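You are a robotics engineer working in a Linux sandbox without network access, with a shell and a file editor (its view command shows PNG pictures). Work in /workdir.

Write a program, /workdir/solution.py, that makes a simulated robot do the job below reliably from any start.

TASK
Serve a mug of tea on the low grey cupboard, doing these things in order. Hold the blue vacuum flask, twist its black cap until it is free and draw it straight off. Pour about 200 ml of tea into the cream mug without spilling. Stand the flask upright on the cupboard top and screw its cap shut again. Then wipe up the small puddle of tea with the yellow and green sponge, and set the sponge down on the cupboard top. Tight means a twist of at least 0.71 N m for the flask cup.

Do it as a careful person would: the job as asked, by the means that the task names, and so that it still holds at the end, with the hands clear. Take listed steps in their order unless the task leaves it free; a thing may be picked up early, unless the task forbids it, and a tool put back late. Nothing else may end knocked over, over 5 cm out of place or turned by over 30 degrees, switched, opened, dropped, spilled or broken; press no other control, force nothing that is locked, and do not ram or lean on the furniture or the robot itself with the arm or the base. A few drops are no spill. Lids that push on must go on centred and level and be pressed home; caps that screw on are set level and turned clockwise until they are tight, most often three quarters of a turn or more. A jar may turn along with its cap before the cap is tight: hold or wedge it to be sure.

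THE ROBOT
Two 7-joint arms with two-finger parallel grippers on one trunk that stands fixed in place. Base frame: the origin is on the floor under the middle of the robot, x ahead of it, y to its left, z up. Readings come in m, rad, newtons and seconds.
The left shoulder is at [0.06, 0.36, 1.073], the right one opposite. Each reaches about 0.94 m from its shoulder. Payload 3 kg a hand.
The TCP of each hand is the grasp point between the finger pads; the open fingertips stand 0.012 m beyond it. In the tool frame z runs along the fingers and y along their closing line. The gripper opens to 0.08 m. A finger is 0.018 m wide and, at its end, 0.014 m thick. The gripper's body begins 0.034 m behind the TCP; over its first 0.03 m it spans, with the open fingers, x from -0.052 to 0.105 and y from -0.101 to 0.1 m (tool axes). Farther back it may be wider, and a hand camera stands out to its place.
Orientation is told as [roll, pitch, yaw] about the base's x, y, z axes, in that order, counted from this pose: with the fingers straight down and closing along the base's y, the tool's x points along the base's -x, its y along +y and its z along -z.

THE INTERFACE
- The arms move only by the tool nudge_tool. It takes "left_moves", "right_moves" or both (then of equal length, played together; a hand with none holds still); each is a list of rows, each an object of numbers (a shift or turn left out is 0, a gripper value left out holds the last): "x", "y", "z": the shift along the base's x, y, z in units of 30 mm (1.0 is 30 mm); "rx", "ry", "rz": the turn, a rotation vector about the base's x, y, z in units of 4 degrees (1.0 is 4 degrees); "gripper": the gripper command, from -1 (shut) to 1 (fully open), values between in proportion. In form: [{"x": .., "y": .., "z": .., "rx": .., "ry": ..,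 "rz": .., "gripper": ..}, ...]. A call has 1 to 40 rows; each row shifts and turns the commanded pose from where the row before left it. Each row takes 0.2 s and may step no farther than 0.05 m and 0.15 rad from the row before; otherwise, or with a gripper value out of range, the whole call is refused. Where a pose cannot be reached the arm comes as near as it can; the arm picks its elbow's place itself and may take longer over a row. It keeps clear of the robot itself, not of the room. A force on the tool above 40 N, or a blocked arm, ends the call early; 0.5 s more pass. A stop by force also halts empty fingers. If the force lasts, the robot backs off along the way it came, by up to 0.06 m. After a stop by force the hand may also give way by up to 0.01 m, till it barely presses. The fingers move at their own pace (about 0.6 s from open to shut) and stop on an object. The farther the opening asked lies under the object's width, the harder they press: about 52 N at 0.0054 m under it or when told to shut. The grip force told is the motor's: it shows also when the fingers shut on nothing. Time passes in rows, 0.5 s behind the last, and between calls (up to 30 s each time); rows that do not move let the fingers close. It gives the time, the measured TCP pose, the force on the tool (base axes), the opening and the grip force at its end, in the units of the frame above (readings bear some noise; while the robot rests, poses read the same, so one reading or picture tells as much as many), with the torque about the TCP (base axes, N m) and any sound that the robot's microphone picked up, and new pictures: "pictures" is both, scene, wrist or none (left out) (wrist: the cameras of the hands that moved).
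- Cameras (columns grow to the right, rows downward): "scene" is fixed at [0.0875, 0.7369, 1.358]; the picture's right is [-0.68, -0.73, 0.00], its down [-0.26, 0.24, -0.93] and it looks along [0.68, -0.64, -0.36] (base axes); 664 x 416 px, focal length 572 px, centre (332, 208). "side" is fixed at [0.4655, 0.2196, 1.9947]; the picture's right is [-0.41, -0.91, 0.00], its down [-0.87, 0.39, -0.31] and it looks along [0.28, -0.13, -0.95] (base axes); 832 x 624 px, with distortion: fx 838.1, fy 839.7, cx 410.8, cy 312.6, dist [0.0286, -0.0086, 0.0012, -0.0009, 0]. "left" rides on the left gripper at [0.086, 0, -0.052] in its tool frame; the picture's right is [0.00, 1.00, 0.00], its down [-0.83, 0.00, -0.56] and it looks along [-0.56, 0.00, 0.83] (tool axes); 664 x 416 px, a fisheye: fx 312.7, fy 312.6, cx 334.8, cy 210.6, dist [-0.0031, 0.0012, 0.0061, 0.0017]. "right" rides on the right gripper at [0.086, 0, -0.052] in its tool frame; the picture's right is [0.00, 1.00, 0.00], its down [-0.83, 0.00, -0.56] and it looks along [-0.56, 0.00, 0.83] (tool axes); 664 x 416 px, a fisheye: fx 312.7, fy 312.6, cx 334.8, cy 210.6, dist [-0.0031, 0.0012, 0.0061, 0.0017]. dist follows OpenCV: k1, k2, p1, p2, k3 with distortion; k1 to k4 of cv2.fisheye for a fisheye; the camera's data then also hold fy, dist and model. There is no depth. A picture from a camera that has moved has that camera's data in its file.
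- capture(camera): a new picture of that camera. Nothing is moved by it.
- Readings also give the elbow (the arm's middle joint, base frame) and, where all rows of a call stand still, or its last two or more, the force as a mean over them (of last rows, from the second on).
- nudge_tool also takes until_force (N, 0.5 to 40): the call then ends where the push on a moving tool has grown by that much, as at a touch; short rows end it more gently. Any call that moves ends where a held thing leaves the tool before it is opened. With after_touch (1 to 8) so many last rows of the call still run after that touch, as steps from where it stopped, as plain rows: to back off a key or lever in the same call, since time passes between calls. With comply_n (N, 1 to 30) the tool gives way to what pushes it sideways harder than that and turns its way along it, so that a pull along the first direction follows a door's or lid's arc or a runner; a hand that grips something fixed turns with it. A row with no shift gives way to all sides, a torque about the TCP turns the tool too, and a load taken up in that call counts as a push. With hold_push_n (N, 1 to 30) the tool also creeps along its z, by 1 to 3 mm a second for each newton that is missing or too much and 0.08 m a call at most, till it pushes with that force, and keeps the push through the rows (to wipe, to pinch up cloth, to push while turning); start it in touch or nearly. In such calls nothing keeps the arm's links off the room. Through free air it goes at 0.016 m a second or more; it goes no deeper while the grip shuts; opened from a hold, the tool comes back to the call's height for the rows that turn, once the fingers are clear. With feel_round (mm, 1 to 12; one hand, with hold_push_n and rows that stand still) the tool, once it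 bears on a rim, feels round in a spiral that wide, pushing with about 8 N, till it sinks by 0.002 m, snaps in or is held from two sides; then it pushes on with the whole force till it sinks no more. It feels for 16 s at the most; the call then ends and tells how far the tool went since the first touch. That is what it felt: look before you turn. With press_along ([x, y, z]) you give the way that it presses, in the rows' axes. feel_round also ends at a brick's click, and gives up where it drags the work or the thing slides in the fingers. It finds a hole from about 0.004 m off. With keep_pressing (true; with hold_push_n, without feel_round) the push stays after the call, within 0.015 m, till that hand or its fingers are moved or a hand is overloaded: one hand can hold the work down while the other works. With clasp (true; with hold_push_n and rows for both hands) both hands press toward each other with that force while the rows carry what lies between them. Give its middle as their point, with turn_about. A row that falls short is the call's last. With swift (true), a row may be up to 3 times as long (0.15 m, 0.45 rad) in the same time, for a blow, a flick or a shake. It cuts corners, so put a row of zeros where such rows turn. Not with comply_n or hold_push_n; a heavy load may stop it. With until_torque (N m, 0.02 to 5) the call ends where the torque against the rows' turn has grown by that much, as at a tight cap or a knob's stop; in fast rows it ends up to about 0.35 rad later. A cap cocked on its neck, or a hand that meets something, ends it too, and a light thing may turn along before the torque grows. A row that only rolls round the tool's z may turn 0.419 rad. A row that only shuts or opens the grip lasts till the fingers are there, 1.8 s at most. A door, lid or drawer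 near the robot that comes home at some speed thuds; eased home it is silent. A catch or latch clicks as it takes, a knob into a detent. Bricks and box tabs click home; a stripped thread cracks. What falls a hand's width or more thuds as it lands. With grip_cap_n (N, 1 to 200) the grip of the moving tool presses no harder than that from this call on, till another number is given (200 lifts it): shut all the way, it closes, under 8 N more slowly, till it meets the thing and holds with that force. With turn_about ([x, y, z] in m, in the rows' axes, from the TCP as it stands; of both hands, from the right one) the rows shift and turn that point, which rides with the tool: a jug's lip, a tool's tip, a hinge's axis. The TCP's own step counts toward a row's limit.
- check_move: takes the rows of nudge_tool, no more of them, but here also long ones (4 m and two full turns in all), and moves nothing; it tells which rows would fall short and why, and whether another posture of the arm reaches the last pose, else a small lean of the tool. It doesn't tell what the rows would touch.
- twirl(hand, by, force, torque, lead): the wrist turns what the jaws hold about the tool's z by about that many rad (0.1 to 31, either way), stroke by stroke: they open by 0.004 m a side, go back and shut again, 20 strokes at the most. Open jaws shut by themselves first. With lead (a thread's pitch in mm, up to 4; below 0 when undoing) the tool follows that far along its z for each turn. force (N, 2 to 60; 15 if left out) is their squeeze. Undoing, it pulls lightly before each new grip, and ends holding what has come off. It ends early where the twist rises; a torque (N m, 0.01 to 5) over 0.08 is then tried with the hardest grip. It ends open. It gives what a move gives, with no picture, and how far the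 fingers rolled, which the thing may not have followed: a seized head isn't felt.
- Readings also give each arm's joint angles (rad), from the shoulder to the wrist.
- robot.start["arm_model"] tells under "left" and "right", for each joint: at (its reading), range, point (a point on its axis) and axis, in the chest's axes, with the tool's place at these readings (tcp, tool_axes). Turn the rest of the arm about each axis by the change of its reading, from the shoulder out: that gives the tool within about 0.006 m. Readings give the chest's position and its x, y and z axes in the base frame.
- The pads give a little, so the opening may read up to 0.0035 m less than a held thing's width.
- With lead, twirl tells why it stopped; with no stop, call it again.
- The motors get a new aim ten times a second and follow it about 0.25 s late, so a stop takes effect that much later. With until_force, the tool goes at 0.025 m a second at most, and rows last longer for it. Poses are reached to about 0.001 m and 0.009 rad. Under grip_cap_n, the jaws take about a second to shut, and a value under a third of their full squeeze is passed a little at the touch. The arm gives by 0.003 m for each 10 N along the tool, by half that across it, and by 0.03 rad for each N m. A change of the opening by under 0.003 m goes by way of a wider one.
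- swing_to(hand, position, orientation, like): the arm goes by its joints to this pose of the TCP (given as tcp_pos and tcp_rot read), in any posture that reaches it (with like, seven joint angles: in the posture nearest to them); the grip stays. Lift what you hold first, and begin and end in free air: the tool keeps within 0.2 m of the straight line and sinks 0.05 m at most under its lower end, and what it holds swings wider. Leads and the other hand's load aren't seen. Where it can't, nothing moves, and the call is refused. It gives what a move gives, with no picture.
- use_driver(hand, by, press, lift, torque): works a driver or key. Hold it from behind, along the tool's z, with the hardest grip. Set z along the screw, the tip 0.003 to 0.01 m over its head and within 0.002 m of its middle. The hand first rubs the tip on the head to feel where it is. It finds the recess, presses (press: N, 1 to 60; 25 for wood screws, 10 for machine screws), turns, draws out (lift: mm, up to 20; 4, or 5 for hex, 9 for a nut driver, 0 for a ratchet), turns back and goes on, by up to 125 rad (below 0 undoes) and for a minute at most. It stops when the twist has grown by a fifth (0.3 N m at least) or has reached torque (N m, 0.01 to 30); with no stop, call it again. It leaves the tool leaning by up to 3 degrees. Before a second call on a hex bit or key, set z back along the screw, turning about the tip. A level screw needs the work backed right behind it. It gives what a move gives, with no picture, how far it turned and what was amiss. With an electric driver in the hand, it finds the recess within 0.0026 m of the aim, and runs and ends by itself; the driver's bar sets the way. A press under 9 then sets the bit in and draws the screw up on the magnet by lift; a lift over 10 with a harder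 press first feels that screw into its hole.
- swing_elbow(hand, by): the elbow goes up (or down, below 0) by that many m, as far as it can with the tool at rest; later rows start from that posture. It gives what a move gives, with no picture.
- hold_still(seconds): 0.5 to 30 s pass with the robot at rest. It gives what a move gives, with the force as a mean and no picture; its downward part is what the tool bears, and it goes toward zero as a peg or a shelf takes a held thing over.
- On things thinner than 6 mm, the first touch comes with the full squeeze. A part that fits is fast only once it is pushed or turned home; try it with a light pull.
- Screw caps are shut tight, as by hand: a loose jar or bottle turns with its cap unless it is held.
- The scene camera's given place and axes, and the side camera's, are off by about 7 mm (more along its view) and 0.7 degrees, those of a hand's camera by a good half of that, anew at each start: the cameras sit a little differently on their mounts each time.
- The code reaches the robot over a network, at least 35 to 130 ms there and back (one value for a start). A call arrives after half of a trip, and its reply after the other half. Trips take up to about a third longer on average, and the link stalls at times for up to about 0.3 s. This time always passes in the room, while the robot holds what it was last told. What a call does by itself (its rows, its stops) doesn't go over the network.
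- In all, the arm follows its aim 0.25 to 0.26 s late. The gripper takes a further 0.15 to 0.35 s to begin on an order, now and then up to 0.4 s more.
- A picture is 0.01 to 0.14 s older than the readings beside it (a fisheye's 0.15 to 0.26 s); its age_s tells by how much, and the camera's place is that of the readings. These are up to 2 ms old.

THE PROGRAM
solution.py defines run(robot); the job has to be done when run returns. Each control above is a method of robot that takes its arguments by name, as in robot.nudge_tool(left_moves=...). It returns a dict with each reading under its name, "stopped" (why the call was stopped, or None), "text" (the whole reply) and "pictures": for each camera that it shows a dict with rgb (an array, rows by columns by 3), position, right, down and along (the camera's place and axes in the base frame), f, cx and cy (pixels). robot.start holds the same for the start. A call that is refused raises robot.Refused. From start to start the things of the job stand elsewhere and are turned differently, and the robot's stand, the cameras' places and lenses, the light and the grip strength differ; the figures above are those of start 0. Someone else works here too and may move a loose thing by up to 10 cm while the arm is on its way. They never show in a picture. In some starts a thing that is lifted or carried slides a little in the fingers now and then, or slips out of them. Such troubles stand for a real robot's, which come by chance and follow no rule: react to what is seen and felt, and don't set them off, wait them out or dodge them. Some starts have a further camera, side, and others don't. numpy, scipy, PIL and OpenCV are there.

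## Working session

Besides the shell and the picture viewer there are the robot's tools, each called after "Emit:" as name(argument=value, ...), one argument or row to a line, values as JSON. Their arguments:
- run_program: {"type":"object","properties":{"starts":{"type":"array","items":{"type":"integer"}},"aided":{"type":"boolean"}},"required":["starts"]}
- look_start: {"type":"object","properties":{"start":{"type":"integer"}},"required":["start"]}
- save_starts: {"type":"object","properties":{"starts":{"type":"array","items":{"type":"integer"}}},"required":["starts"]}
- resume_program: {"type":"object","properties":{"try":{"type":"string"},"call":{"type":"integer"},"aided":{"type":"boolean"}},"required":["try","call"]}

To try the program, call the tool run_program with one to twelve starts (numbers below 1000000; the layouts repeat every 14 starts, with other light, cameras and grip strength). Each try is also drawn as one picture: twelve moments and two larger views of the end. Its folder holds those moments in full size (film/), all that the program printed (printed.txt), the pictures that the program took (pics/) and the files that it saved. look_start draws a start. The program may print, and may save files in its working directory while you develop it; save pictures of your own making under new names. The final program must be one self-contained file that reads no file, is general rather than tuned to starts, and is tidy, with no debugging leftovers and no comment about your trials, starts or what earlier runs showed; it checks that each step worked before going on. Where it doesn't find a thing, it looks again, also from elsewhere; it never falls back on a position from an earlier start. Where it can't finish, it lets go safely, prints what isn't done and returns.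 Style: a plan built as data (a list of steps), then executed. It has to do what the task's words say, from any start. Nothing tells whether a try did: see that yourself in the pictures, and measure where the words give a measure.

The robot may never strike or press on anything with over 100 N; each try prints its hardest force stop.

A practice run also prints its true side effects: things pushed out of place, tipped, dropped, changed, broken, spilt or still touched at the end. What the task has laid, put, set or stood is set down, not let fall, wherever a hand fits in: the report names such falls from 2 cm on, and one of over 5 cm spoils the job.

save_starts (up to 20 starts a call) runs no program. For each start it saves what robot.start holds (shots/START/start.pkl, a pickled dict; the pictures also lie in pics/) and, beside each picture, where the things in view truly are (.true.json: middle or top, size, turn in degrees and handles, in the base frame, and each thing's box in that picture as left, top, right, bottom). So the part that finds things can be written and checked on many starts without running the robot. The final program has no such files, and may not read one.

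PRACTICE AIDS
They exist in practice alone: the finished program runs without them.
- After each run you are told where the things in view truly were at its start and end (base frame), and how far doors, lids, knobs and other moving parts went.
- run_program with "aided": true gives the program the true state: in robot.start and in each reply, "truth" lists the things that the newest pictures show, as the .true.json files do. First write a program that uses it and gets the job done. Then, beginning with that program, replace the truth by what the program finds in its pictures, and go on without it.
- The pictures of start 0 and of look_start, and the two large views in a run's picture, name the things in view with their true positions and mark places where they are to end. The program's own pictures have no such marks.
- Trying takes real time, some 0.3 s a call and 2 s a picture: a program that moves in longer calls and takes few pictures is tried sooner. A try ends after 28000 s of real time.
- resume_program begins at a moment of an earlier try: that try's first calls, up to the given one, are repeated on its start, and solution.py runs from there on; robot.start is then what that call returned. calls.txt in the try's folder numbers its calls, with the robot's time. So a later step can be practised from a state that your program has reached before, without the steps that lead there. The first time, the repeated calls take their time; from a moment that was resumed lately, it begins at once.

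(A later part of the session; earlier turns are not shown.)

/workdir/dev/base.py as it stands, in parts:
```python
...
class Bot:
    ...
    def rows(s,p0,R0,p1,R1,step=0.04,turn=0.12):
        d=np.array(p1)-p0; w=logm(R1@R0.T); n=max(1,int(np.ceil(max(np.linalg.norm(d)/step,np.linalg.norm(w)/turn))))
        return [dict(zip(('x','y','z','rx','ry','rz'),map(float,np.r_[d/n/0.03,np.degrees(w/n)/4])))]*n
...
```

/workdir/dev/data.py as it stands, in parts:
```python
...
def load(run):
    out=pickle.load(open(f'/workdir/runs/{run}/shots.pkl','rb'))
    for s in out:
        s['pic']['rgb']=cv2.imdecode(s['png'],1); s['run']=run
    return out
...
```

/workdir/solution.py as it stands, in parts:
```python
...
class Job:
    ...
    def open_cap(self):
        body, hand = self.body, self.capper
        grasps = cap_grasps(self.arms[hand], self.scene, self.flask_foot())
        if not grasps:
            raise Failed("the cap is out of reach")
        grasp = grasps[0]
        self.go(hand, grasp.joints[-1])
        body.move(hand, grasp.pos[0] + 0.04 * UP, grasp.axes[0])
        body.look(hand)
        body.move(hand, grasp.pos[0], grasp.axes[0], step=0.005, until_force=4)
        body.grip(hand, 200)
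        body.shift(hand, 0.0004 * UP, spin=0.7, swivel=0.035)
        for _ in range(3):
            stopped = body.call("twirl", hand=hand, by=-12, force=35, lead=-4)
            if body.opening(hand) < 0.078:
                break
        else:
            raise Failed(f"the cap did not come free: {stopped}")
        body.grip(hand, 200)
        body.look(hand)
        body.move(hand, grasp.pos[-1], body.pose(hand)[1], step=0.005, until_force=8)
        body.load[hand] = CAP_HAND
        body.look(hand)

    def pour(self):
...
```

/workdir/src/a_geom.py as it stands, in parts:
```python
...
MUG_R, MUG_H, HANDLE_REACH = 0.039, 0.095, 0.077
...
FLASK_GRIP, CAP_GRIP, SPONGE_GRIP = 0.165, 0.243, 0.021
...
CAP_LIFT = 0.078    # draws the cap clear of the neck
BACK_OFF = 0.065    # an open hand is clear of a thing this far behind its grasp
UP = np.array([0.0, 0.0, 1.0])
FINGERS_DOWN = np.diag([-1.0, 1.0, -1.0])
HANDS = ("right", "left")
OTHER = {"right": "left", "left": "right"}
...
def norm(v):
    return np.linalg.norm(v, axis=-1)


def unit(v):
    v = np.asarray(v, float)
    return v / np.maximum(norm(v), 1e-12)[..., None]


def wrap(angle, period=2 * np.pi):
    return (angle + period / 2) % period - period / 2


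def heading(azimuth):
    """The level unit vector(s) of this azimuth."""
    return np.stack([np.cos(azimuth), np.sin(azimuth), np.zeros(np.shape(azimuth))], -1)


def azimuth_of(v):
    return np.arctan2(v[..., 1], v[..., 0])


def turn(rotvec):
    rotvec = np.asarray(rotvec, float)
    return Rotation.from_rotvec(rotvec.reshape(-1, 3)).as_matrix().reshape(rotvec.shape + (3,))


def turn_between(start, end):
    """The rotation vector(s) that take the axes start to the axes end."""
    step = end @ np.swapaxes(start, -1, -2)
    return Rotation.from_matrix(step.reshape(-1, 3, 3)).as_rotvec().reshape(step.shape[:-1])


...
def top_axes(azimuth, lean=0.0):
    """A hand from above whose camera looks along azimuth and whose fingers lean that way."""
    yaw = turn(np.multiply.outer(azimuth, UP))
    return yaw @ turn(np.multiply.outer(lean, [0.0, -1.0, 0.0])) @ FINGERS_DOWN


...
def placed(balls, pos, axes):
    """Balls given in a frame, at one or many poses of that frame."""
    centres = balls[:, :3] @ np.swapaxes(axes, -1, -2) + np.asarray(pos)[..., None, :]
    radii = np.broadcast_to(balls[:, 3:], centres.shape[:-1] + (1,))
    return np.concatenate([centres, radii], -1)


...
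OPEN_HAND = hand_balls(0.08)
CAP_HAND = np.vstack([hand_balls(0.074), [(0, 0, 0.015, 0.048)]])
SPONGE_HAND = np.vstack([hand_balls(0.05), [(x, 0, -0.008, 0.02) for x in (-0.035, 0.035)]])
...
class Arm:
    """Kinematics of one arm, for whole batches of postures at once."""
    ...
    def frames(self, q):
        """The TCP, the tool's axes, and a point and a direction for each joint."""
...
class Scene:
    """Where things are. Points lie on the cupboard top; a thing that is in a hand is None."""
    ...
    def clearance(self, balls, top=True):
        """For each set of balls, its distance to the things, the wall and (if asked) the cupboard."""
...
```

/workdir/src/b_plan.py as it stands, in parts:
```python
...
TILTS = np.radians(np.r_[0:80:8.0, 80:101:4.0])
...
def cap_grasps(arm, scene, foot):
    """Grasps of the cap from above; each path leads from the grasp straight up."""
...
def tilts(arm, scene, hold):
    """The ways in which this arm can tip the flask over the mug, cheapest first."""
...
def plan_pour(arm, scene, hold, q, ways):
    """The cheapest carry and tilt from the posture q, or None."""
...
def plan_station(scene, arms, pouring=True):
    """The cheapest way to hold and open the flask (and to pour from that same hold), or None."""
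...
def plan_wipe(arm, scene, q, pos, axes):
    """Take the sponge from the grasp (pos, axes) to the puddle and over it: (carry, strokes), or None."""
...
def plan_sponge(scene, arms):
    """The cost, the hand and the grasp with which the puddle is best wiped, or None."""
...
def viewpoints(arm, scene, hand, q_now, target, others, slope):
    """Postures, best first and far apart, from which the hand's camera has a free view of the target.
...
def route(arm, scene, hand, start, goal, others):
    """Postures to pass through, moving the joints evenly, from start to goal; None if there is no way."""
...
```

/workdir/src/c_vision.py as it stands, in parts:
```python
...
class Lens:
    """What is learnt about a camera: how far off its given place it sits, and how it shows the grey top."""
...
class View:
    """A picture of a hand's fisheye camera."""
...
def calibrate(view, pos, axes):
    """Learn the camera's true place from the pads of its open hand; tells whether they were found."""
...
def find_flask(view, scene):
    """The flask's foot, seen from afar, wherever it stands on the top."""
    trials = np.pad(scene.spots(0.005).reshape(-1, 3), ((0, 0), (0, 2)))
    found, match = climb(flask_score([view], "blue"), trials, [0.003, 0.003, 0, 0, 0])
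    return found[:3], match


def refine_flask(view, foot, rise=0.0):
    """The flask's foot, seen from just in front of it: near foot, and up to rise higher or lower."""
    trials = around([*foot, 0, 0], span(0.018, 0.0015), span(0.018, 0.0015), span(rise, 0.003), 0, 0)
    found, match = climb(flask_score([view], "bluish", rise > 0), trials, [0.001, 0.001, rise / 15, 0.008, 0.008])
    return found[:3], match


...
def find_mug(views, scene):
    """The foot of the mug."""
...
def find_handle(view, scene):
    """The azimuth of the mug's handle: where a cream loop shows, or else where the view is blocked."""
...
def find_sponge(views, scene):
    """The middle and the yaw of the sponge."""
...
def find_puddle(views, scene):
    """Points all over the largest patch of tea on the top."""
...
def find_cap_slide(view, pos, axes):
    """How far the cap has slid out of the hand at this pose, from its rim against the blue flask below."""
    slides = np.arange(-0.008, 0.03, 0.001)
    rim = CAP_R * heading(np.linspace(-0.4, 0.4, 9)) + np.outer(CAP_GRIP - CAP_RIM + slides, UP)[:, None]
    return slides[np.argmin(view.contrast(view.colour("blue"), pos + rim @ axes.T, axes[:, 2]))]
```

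```bash
cd /workdir; mkdir -p dev/old; cp src/*.py dev/old/
cat > src/d_body.py <<'EOF'


# ---------------------------------------------------------------- the robot

class Failed(Exception):
    """A step did not work."""


class Body:
    """The robot's controls, in poses, metres and newtons."""

    def __init__(self, robot):
        self.robot, self.now = robot, robot.start
        chest = np.array(self.now["chest position"])
        self.arms = {hand: Arm(self.now["arm_model"][hand], chest) for hand in HANDS}
        self.load = {hand: OPEN_HAND for hand in HANDS}
        self.lenses = {hand: Lens() for hand in HANDS}

    def call(self, control, **arguments):
        """Work a control; tells why the robot stopped, if it did."""
        self.now = getattr(self.robot, control)(**arguments)
        return self.now["stopped"]

    def nudge(self, hand, rows, **options):
        return self.call("nudge_tool", **{hand + "_moves": rows}, **options)

    def pose(self, hand):
        axes = Rotation.from_euler("xyz", self.now[hand + "_tcp_rot"]).as_matrix() @ FINGERS_DOWN
        return np.array(self.now[hand + "_tcp_pos"]), axes

    def joints(self, hand):
        return np.array(self.now[hand + "_joint angles"])

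    def opening(self, hand):
        return self.now[hand + "_grip_width"]

    def twist(self, hand):
        return self.now[hand + "_torque"][2]

    def balls(self, hand):
        return self.arms[hand].balls(self.joints(hand), self.load[hand])

    def force(self, hand, seconds=0.5):
        """The mean force on the resting hand."""
        self.call("hold_still", seconds=seconds)
        return np.array(self.now[hand + "_mean force"])

    def weigh(self, hand, seconds=1.0):
        return -self.force(hand, seconds)[2]

    def look(self, hand):
        self.call("hold_still", seconds=0.5)
        view = View(self.robot.capture(camera=hand)["pictures"][hand], self.lenses[hand])
        if not view.lens.known and self.opening(hand) > 0.079:
            calibrate(view, *self.pose(hand))
        return view

    def shut(self, hand, force=200):
        self.nudge(hand, [{"gripper": -1}], grip_cap_n=force)
        self.call("hold_still", seconds=0.5)

    def open(self, hand):
        if self.opening(hand) < 0.079:
            self.nudge(hand, [{"gripper": 1}], grip_cap_n=200)
            self.call("hold_still", seconds=0.5)
        self.load[hand] = OPEN_HAND

    def follow(self, hand, pos, axes, step=0.02, swivel=0.07, start=None, **options):
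        """Go through the poses, from the pose start if given; tells why the robot stopped, if it did."""
        pos = np.reshape(pos, (-1, 3))
        (last, last_axes), rows = start or self.pose(hand), []
        for goal, goal_axes in zip(pos, np.broadcast_to(axes, (len(pos), 3, 3))):
            shift, spin = goal - last, turn_between(last_axes, goal_axes)
            count = int(np.ceil(max(norm(shift) / step, norm(spin) / swivel, 1e-3)))
            row = np.r_[shift / 0.03, np.degrees(spin) / 4] / count
            rows += [dict(zip(("x", "y", "z", "rx", "ry", "rz"), row.tolist()))] * count
            last, last_axes = goal, goal_axes
        for first in range(0, len(rows), 40):
            stopped = self.nudge(hand, rows[first:first + 40], **options)
            if stopped:
                return stopped
        return None

    def move(self, hand, pos, axes, **options):
        """Like follow, where nothing should be met."""
        stopped = self.follow(hand, pos, axes, **options)
        if stopped or norm(self.pose(hand)[0] - np.reshape(pos, (-1, 3))[-1]) > 0.008:
            raise Failed(f"the {hand} hand did not get there ({stopped or 'it fell short'})")

    def shift(self, hand, by=(0, 0, 0), spin=0.0, **options):
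        """Shift the hand and turn it about the vertical; tells why the robot stopped, if it did."""
        pos, axes = self.pose(hand)
        share = np.linspace(0, 1, 2 + int(abs(spin)))[1:, None]
        return self.follow(hand, pos + share * by, turn(share * spin * UP) @ axes, **options)

    def way(self, hand, goal, scene, stride=0.9):
        """Postures, a stride apart, that lead through free air to the posture goal; None if none do."""
        last, postures = self.joints(hand), []
        nodes = route(self.arms[hand], scene, self.load[hand], last, goal, self.balls(OTHER[hand]))
        for node in nodes or ():
            length = np.abs((node - last) * [1, 1.5, 1, 1.5, 0.8, 1, 0.5]).max()
            if length > 0.02:
                postures += list(np.linspace(last, node, 2 + int(length / stride))[1:])
            last = node
        return postures if nodes else None

    def swing(self, hand, q):
        pos, axes = self.arms[hand].frames(q)[:2]
        with warnings.catch_warnings():
            warnings.simplefilter("ignore")  # a level hand has many equal sets of angles
            angles = Rotation.from_matrix(axes @ FINGERS_DOWN).as_euler("xyz")
        try:
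            stopped = self.call("swing_to", hand=hand, position=pos.tolist(), orientation=angles.tolist(),
                                like=q.tolist())
        except self.robot.Refused:
            stopped = self.follow(hand, *self.arms[hand].frames(np.linspace(self.joints(hand), q, 12)[1:])[:2])
        if stopped:
            raise Failed(f"the {hand} arm was stopped ({stopped})")

    def go(self, hand, goal, scene):
        """Bring the arm to the posture goal; tells whether there was a way."""
        way = self.way(hand, goal, scene)
        for q in way or ():
            self.swing(hand, q)
        return way is not None
EOF
cat > src/e_job.py <<'EOF'


# ---------------------------------------------------------------- the job

TEA_ML, NEWTON_PER_ML, ML_PER_DEGREE = 200, 0.00981, 45
DRY_TILT = np.radians(48)       # the lip is over the mug from here on
THREAD_LEAD = 0.004             # m for each turn of the cap
TIGHT = 0.9                     # N m
LOOKOUTS = ((0.6, 0.2, -0.15), (0.68, 0.3, -0.3), (0.5, 0.16, 0.05))  # a hand's x and |y|, and its lean
NOTHING = np.empty((0, 4))


class Job:
    """The actions and checks of the plan. Each action can be begun again after it has failed."""

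    def __init__(self, robot):
        self.body = Body(robot)
        self.arms = self.body.arms
        self.scene = Scene()
        self.lookouts = cycle(LOOKOUTS)
        self.holder, self.capper, self.wiper = "right", "left", "left"
        self.station = self.pour = self.sponge_grasp = self.sponge_way = None
        self.poured = self.rolled = 0.0

    # ---- moving and looking

    def way(self, hand, goal, **options):
        """A free way to the posture goal; the other arm makes room if it has to."""
        body, other = self.body, OTHER[hand]
        way = body.way(hand, goal, self.scene, **options)
        if way is None and body.load[other] is OPEN_HAND and body.go(other, Arm.HOME, self.scene):
            way = body.way(hand, goal, self.scene, **options)
        if way is None:
            raise Failed(f"there is no free way for the {hand} arm")
        return way

    def go(self, hand, goal):
        for q in self.way(hand, goal):
            self.body.swing(hand, q)

    def take_viewpoints(self, hands, target, slope, avoid=NOTHING):
        """Put a hand at one good viewpoint after another, clear of the balls avoid; yields that hand."""
        body = self.body
        for hand in sorted(hands, key=lambda hand: norm(target - self.arms[hand].shoulder)):
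            if OTHER[hand] in hands:
                self.go(OTHER[hand], Arm.HOME)
            others = np.vstack([body.balls(OTHER[hand]), avoid.reshape(-1, 4)])
            for q in viewpoints(self.arms[hand], self.scene, body.load[hand], body.joints(hand), target,
                                others, slope)[:3]:
                if body.go(hand, q, self.scene):
                    yield hand

    def views(self, hands, target, slope):
        return (self.body.look(hand) for hand in self.take_viewpoints(hands, target, slope))

    def keep_watch(self, target, postures):
        """Put the capper where it sees the target and is out of the way of these postures of the holder."""
        swept = self.arms[self.holder].balls(postures, self.body.load[self.holder])
        if not next(self.take_viewpoints([self.capper], target, 0.85, swept), None):
            self.go(self.capper, Arm.HOME)

    def survey(self):
        body, views = self.body, []
        x, y, lean = next(self.lookouts)
        for hand, side in zip(HANDS, (-1, 1)):
            body.open(hand)
            body.move(hand, [x, side * y, 1.33], top_axes(0.0, lean), step=0.04)
            views.append(body.look(hand))
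        self.scene, missing = find_scene(views)
        if missing:
            raise Failed(f"the {missing} is not in view")

    def study_mug(self, hands=HANDS):
        for view in self.views(hands, self.scene.mug + MUG_H * UP, 1.35):
            foot, match = find_mug([view], self.scene)
            if match > SURE_MUG:
                self.scene.mug = foot
                self.scene.handle = find_handle(view, self.scene)
                return
        raise Failed("the mug is not in view")

    # ---- the flask

    def flask_foot(self):
        pos, axes = self.body.pose(self.holder)
        return pos + axes @ HELD_FOOT

    def watch_flask(self):
        foot, match = find_flask(self.body.look(self.capper), self.scene)
        if match > SURE_FLASK and norm(foot - self.scene.flask) > 0.02:
            self.scene.flask = foot
            raise Failed("it has been moved")

    def seek_flask(self):
        for view in self.views([self.capper], self.scene.flask + 0.1 * UP, 0.85):
            foot, match = find_flask(view, self.scene)
            if match > SURE_FLASK:
                self.scene.flask = foot
                return
        raise Failed("the flask is not in view")

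    def sight_flask(self, rise=0.0):
        """Correct the flask's place from the open holder just before it; tells whether it is there."""
        foot, match = refine_flask(self.body.look(self.holder), self.scene.flask, rise)
        if match > SURE_FLASK_NEAR:
            self.scene = replace(self.scene.raised(foot[2] - self.scene.top[2]), flask=foot)
        return match > SURE_FLASK_NEAR

    def take_flask(self):
        body = self.body
        if body.load[self.holder] is not OPEN_HAND:
            self.release_flask()
        self.station = plan_station(self.scene, self.arms)
        if not self.station:
            raise Failed("there is no way to hold it and pour")
        self.holder, self.capper = self.station.holder, OTHER[self.station.holder]
        grasp, planned = self.station.grasp, self.scene.flask
        self.go(self.holder, Arm.HOME)
        self.keep_watch(planned + 0.1 * UP, np.linspace(Arm.HOME, grasp.joints[-1], 8))
        for q in self.way(self.holder, grasp.joints[-1], stride=0.4):
            if norm(self.arms[self.holder].frames(q)[0] - grasp.pos[0]) < 0.3:
                self.watch_flask()
            body.swing(self.holder, q)
        if not self.sight_flask(rise=0.03):
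            self.seek_flask()
        if norm((self.scene.flask - planned)[:2]) > 0.014:
            raise Failed("it has been moved")
        self.close_on_flask((0.06, 0.035))

    def close_on_flask(self, stand_offs):
        """Look at the flask from each of the stand-offs that there is room for, then take hold of it."""
        body, hand = self.body, self.holder
        azimuth = azimuth_of(body.pose(hand)[1][:, 2])
        for back in stand_offs:
            pos, axes = holding(self.scene.flask - back * heading(azimuth), azimuth)
            if replace(self.scene, flask=None).clearance(placed(OPEN_HAND, pos, axes)) > 0:
                body.move(hand, pos, axes, step=0.008)
                self.sight_flask()
        pos, axes = holding(self.scene.flask, azimuth)
        ahead = (pos - body.pose(hand)[0]) @ axes[:, 2]
        body.move(hand, [pos - 0.8 * ahead * axes[:, 2], pos], axes, step=0.005)
        body.shut(hand)
        body.load[hand] = FLASK_HAND
        self.scene.flask = self.scene.below(self.flask_foot())

    def flask_is_held(self):
        return 0.069 < self.body.opening(self.holder) < 0.076

    def carry_flask(self, pos, axes):
        """Take the flask through the poses, feeling that its weight stays in the hand."""
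        body, hand = self.body, self.holder
        if self.scene.flask is not None:
            self.scene.flask = None
            body.shift(hand, 0.006 * UP, step=0.003)
        if body.follow(hand, pos, axes, until_force=4) or body.weigh(hand) < 2.5:
            if self.scene.room(self.flask_foot()) > 0:
                self.set_flask_down()
            raise Failed("the flask has slipped or met something")

    def set_flask_down(self):
        """Lower the flask until the top bears it, let it settle and take a fresh hold."""
        body, hand = self.body, self.holder
        below = self.scene.below(self.flask_foot())
        if body.weigh(hand) > 3:
            body.shift(hand, below - 0.012 * UP - self.flask_foot(), step=0.003, until_force=3)
        for _ in range(12):
            weight = body.weigh(hand)
            if abs(weight) < 1.5:
                break
            body.shift(hand, -np.clip(0.0002 * weight, -0.002, 0.001) * UP)
        else:
            raise Failed("the top does not take the flask's weight")
        self.scene.flask = below
        body.open(hand)
        self.close_on_flask([0.04])

    def stand_flask(self):
        body, hand, station = self.body, self.holder, self.station
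        swivel = wrap(azimuth_of(body.pose(hand)[1][:, 2]) - station.azimuth)
        if self.scene.flask is None or norm((self.scene.flask - station.spot)[:2]) > 0.016 or abs(swivel) > 0.1:
            path = plan_stand(self.scene, self.arms, station, body.joints(hand))
            if not path:
                raise Failed("there is no way to carry it")
            self.carry_flask(path.pos[2:-3], path.axes[2:-3])
            self.set_flask_down()
        station.spot = self.scene.flask

    def flask_stands(self):
        return self.scene.flask is not None and self.flask_is_held() and abs(self.body.weigh(self.holder)) < 2.5

    def release_flask(self):
        body, hand = self.body, self.holder
        body.open(hand)
        pos, axes = body.pose(hand)
        body.move(hand, pos - BACK_OFF * axes[:, 2], axes, step=0.008)

    # ---- the cap

    def reach_over_flask(self):
        """Bring the capper over the held flask; returns the pose in which it holds the cap on the neck."""
        body, hand = self.body, self.capper
        pos = self.scene.flask + CAP_GRIP * UP
        if norm((body.pose(hand)[0] - pos)[:2]) > 0.012 or body.pose(hand)[1][2, 2] > -0.999:
            grasps = cap_grasps(self.arms[hand], self.scene, self.scene.flask)
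            if not grasps:
                raise Failed("the cap is out of reach")
            self.go(hand, grasps[0].joints[-1])
        now, axes = body.pose(hand)
        axes = top_axes(azimuth_of(-axes[:, 0]))
        body.move(hand, np.r_[pos[:2], now[2]], axes)
        return pos, axes

    def grip_cap(self, wrist):
        """Take hold of the cap with the last joint at this angle, and give way to its push."""
        body, hand = self.body, self.capper
        body.open(hand)
        body.shift(hand, spin=body.joints(hand)[6] - wrist, swivel=0.14)
        body.shut(hand)
        if not self.cap_is_gripped():
            raise Failed("the cap is not between the fingers")
        body.shift(hand, 0.0003 * body.force(hand) * [1, 1, 0])

    def cap_is_gripped(self):
        return 0.069 < self.body.opening(self.capper) < 0.076

    def undo_cap(self, angle, pull=0.0, **options):
        """Turn the cap open by this angle, rising with its thread; if it jams, ease it again."""
        rise = THREAD_LEAD * angle / (2 * np.pi) + pull
        if self.body.shift(self.capper, rise * UP, angle, **options):
            self.body.shift(self.capper, spin=-0.08)

    def unscrew_cap(self):
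        body, hand = self.body, self.capper
        if body.load[hand] is CAP_HAND and self.cap_is_gripped():
            self.seat_cap()
        body.open(hand)
        body.move(hand, *self.reach_over_flask(), step=0.005, until_force=4)
        self.grip_cap(1.0)
        self.undo_cap(0.5, swivel=0.035)
        self.undo_cap(2.5, swivel=0.14, until_torque=0.6)
        self.grip_cap(2.6)
        self.undo_cap(5.0, pull=0.0015, swivel=0.14, until_torque=0.6)

    def cap_is_free(self):
        return not self.body.shift(self.capper, 0.008 * UP, step=0.002, until_force=9)

    def draw_cap_off(self):
        body, hand = self.body, self.capper
        pos, axes = body.pose(hand)
        body.load[hand] = CAP_HAND
        body.move(hand, np.r_[pos[:2], self.scene.top[2] + CAP_GRIP + CAP_LIFT], axes, step=0.005, until_force=8)

    def cap_is_held(self):
        body, hand = self.body, self.capper
        return self.cap_is_gripped() and find_cap_slide(body.look(hand), *body.pose(hand)) < 0.012

    def seat_cap(self):
        body, hand = self.body, self.capper
        body.load[hand] = CAP_HAND
        pos, axes = self.reach_over_flask()
        if not self.cap_is_gripped():
            raise Failed("the cap is not in the hand")
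        body.follow(hand, pos - 0.004 * UP, axes, step=0.004, until_force=5)
        if not self.cap_is_seated():
            body.nudge(hand, [{}] * 5, hold_push_n=8, feel_round=6)
            body.shift(hand, (pos[2] - 0.004 - body.pose(hand)[0][2]) * UP, step=0.004, until_force=5)

    def cap_is_seated(self):
        return self.body.pose(self.capper)[0][2] - self.scene.top[2] < CAP_GRIP + 0.022

    def screw_cap_shut(self):
        body, hand = self.body, self.capper
        body.open(hand)
        pos, axes = body.pose(hand)
        body.move(hand, np.r_[pos[:2], self.scene.top[2] + CAP_GRIP + THREAD_LEAD], axes, step=0.005, until_force=4)
        body.call("twirl", hand=hand, by=12, force=35, lead=1000 * THREAD_LEAD, torque=TIGHT + 0.05)
        rolled = abs(body.now["fingers rolled"])
        body.shut(hand)
        if rolled < 4:
            self.grip_cap(2.6)
            self.undo_cap(4.5, swivel=0.1)
            raise Failed("it sits askew on the thread")
        for _ in range(10):
            body.shift(hand, spin=-0.015, swivel=0.01)
            if self.cap_is_tight():
                break

    def cap_is_tight(self):
        return self.body.twist(self.capper) > TIGHT

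    def release_cap(self):
        body, hand = self.body, self.capper
        body.open(hand)
        body.shift(hand, (self.scene.top[2] + CAP_GRIP + CAP_LIFT - body.pose(hand)[0][2]) * UP)
        self.go(hand, Arm.HOME)

    # ---- the tea

    def watch_mug(self):
        foot, match = find_mug([self.body.look(self.capper)], self.scene)
        if match > SURE_MUG and norm(foot - self.scene.mug) > 0.012:
            self.scene.mug, self.pour = foot, None
            raise Failed("the mug has been moved")

    def bring_flask_to_mug(self):
        body, hand, arm = self.body, self.holder, self.arms[self.holder]
        if self.scene.flask is None:
            self.stand_flask()
        if self.mug_is_doubtful:
            self.study_mug([self.capper])
        self.pour = plan_pour(arm, self.scene, body.joints(hand), tilts(arm, self.scene)[:10])
        if not self.pour:
            raise Failed("there is no way to pour")
        carry, tilt = self.pour.carry, self.pour.tilt
        self.keep_watch(self.scene.mug + MUG_H * UP, np.vstack([carry.joints[::2], tilt.joints[::2]]))
        for part in (slice(2, 10), slice(10, -3), slice(-1, None)):
            self.watch_mug()
            self.carry_flask(carry.pos[part], carry.axes[part])

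    def flask_is_carried(self):
        return self.flask_is_held() and self.body.weigh(self.holder) > 2.5

    def tip_flask(self, start, end, **options):
        pos, axes = self.pour.poses(start, end)
        self.body.move(self.holder, pos[1:], axes[1:], start=(pos[0], axes[0]), until_force=4, **options)
        return end

    def right_flask(self):
        """Tip the flask back, at first slowly, and raise it a little on the way."""
        tilt = np.arccos(np.clip(-self.body.pose(self.holder)[1][2, 0], -1, 1))
        for start, end, swivel in ((tilt, 0.9 * tilt, 0.015), (0.9 * tilt, 0.0, 0.07)):
            pos, axes = self.pour.poses(start, end)
            raised = np.clip(0.1 * (tilt - np.linspace(start, end, len(pos))), 0, 0.012)
            self.body.move(self.holder, (pos + np.outer(raised, UP))[1:], axes[1:], swivel=swivel)

    def pour_tea(self):
        body, hand = self.body, self.holder
        try:
            tilt = self.tip_flask(0.0, DRY_TILT)
            full = body.weigh(hand, 30) + self.poured * NEWTON_PER_ML
            self.watch_mug()
            while self.poured < TEA_ML - 9 and tilt < TILTS[-1]:
                degrees = np.clip(0.9 * (TEA_ML - self.poured) / ML_PER_DEGREE, 0.25, 2.0)
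                tilt = self.tip_flask(tilt, tilt + np.radians(degrees), swivel=0.012)
                poured = (full - body.weigh(hand, 2.5)) / NEWTON_PER_ML
                if poured > 25:
                    self.poured = (full - body.weigh(hand, 12)) / NEWTON_PER_ML
        finally:
            self.right_flask()
        self.poured = (full - body.weigh(hand, 20)) / NEWTON_PER_ML
        print(f"{self.poured:.0f} ml of tea are in the mug")

    def mug_is_filled(self):
        return self.poured > TEA_ML - 25

    # ---- the sponge

    def study_puddle(self):
        self.go(self.holder, Arm.HOME)
        for view in self.views(HANDS, self.scene.puddle.mean(0), 1.2):
            puddle = find_puddle([view], self.scene)
            if len(puddle) > 0.7 * len(self.scene.puddle):
                self.scene.puddle = puddle
                return
        raise Failed("the puddle is not in view")

    def seek_sponge(self, near):
        for view in self.views(HANDS, near, 1.1):
            middle, yaw, match = find_sponge([view], self.scene)
            if match > SURE_SPONGE:
                self.scene.sponge, self.scene.sponge_yaw = middle, yaw
                return
        raise Failed("the sponge is not in view")

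    def take_sponge(self):
        body = self.body
        if body.load[self.wiper] is SPONGE_HAND:
            self.release_sponge()
            self.seek_sponge(self.scene.below(body.pose(self.wiper)[0]))
        plan = plan_sponge(self.scene, self.arms)
        if not plan:
            raise Failed("there is no way to take it and wipe")
        _, hand, grasp = plan
        self.wiper, self.sponge_grasp, planned = hand, grasp, self.scene
        self.go(OTHER[hand], Arm.HOME)
        self.go(hand, grasp.joints[-1])
        middle, yaw, match = find_sponge([body.look(hand)], self.scene)
        self.scene = replace(planned, sponge=middle, sponge_yaw=yaw) if match > SURE_SPONGE else replace(planned)
        if match <= SURE_SPONGE:
            self.seek_sponge(planned.sponge)
            raise Failed("it has been moved")
        if norm(middle - planned.sponge) > 0.012 or abs(wrap(yaw - planned.sponge_yaw, np.pi)) > 0.15:
            raise Failed("it has been moved")
        body.follow(hand, grasp.pos[::-1] + middle - planned.sponge, grasp.axes[::-1], step=0.005, until_force=4)
        body.shut(hand, 12)
        body.load[hand] = SPONGE_HAND

    def sponge_is_held(self):
        return 0.02 < self.body.opening(self.wiper) < 0.066

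    def wipe(self):
        body, hand = self.body, self.wiper
        plan = plan_wipe(self.arms[hand], self.scene, body.joints(hand), *body.pose(hand))
        if not plan:
            raise Failed("there is no way to the puddle")
        carry, strokes = plan
        self.sponge_way = carry
        body.move(hand, carry.pos[:-2], carry.axes[:-2])
        body.follow(hand, carry.pos[-1] - 0.008 * UP, carry.axes[-1], step=0.005, until_force=2.5)
        if not self.sponge_is_held():
            raise Failed("the sponge has left the hand")
        body.follow(hand, strokes.pos, strokes.axes, step=0.015, start=(strokes.pos[0], strokes.axes[0]),
                    hold_push_n=5, press_along=[0, 0, -1])
        body.shift(hand, 0.018 * UP)

    def lay_sponge_down(self):
        body, hand, way = self.body, self.wiper, self.sponge_way
        body.follow(hand, way.pos[-3:1:-1], way.axes[-3:1:-1])
        self.release_sponge()

    def release_sponge(self):
        """Lower the sponge until it bears on the top, open the hand and draw it back."""
        body, hand, grasp = self.body, self.wiper, self.sponge_grasp
        if self.sponge_is_held():
            body.shift(hand, (grasp.pos[0, 2] - 0.006 - body.pose(hand)[0][2]) * UP, step=0.004, until_force=2)
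        body.open(hand)
        body.shift(hand, 0.085 * unit(0.6 * UP - body.pose(hand)[1][:, 2]))

    def sponge_lies(self):
        middle, yaw, match = find_sponge([self.body.look(self.wiper)], self.scene)
        if match > SURE_SPONGE:
            self.scene.sponge, self.scene.sponge_yaw = middle, yaw
        return match > SURE_SPONGE

    def look_at_top(self):
        view = next(self.views(HANDS, self.scene.puddle.mean(0), 1.2), None)
        if not view:
            raise Failed("there is no place to look from")
        self.left_over = find_puddle([view], self.scene)
        if not self.top_is_dry():
            self.scene.puddle = self.left_over

    def top_is_dry(self):
        return len(self.left_over) < 10

    def clear_hands(self):
        for hand in HANDS:
            self.go(hand, Arm.HOME)
EOF
```

```text
(no output)
```

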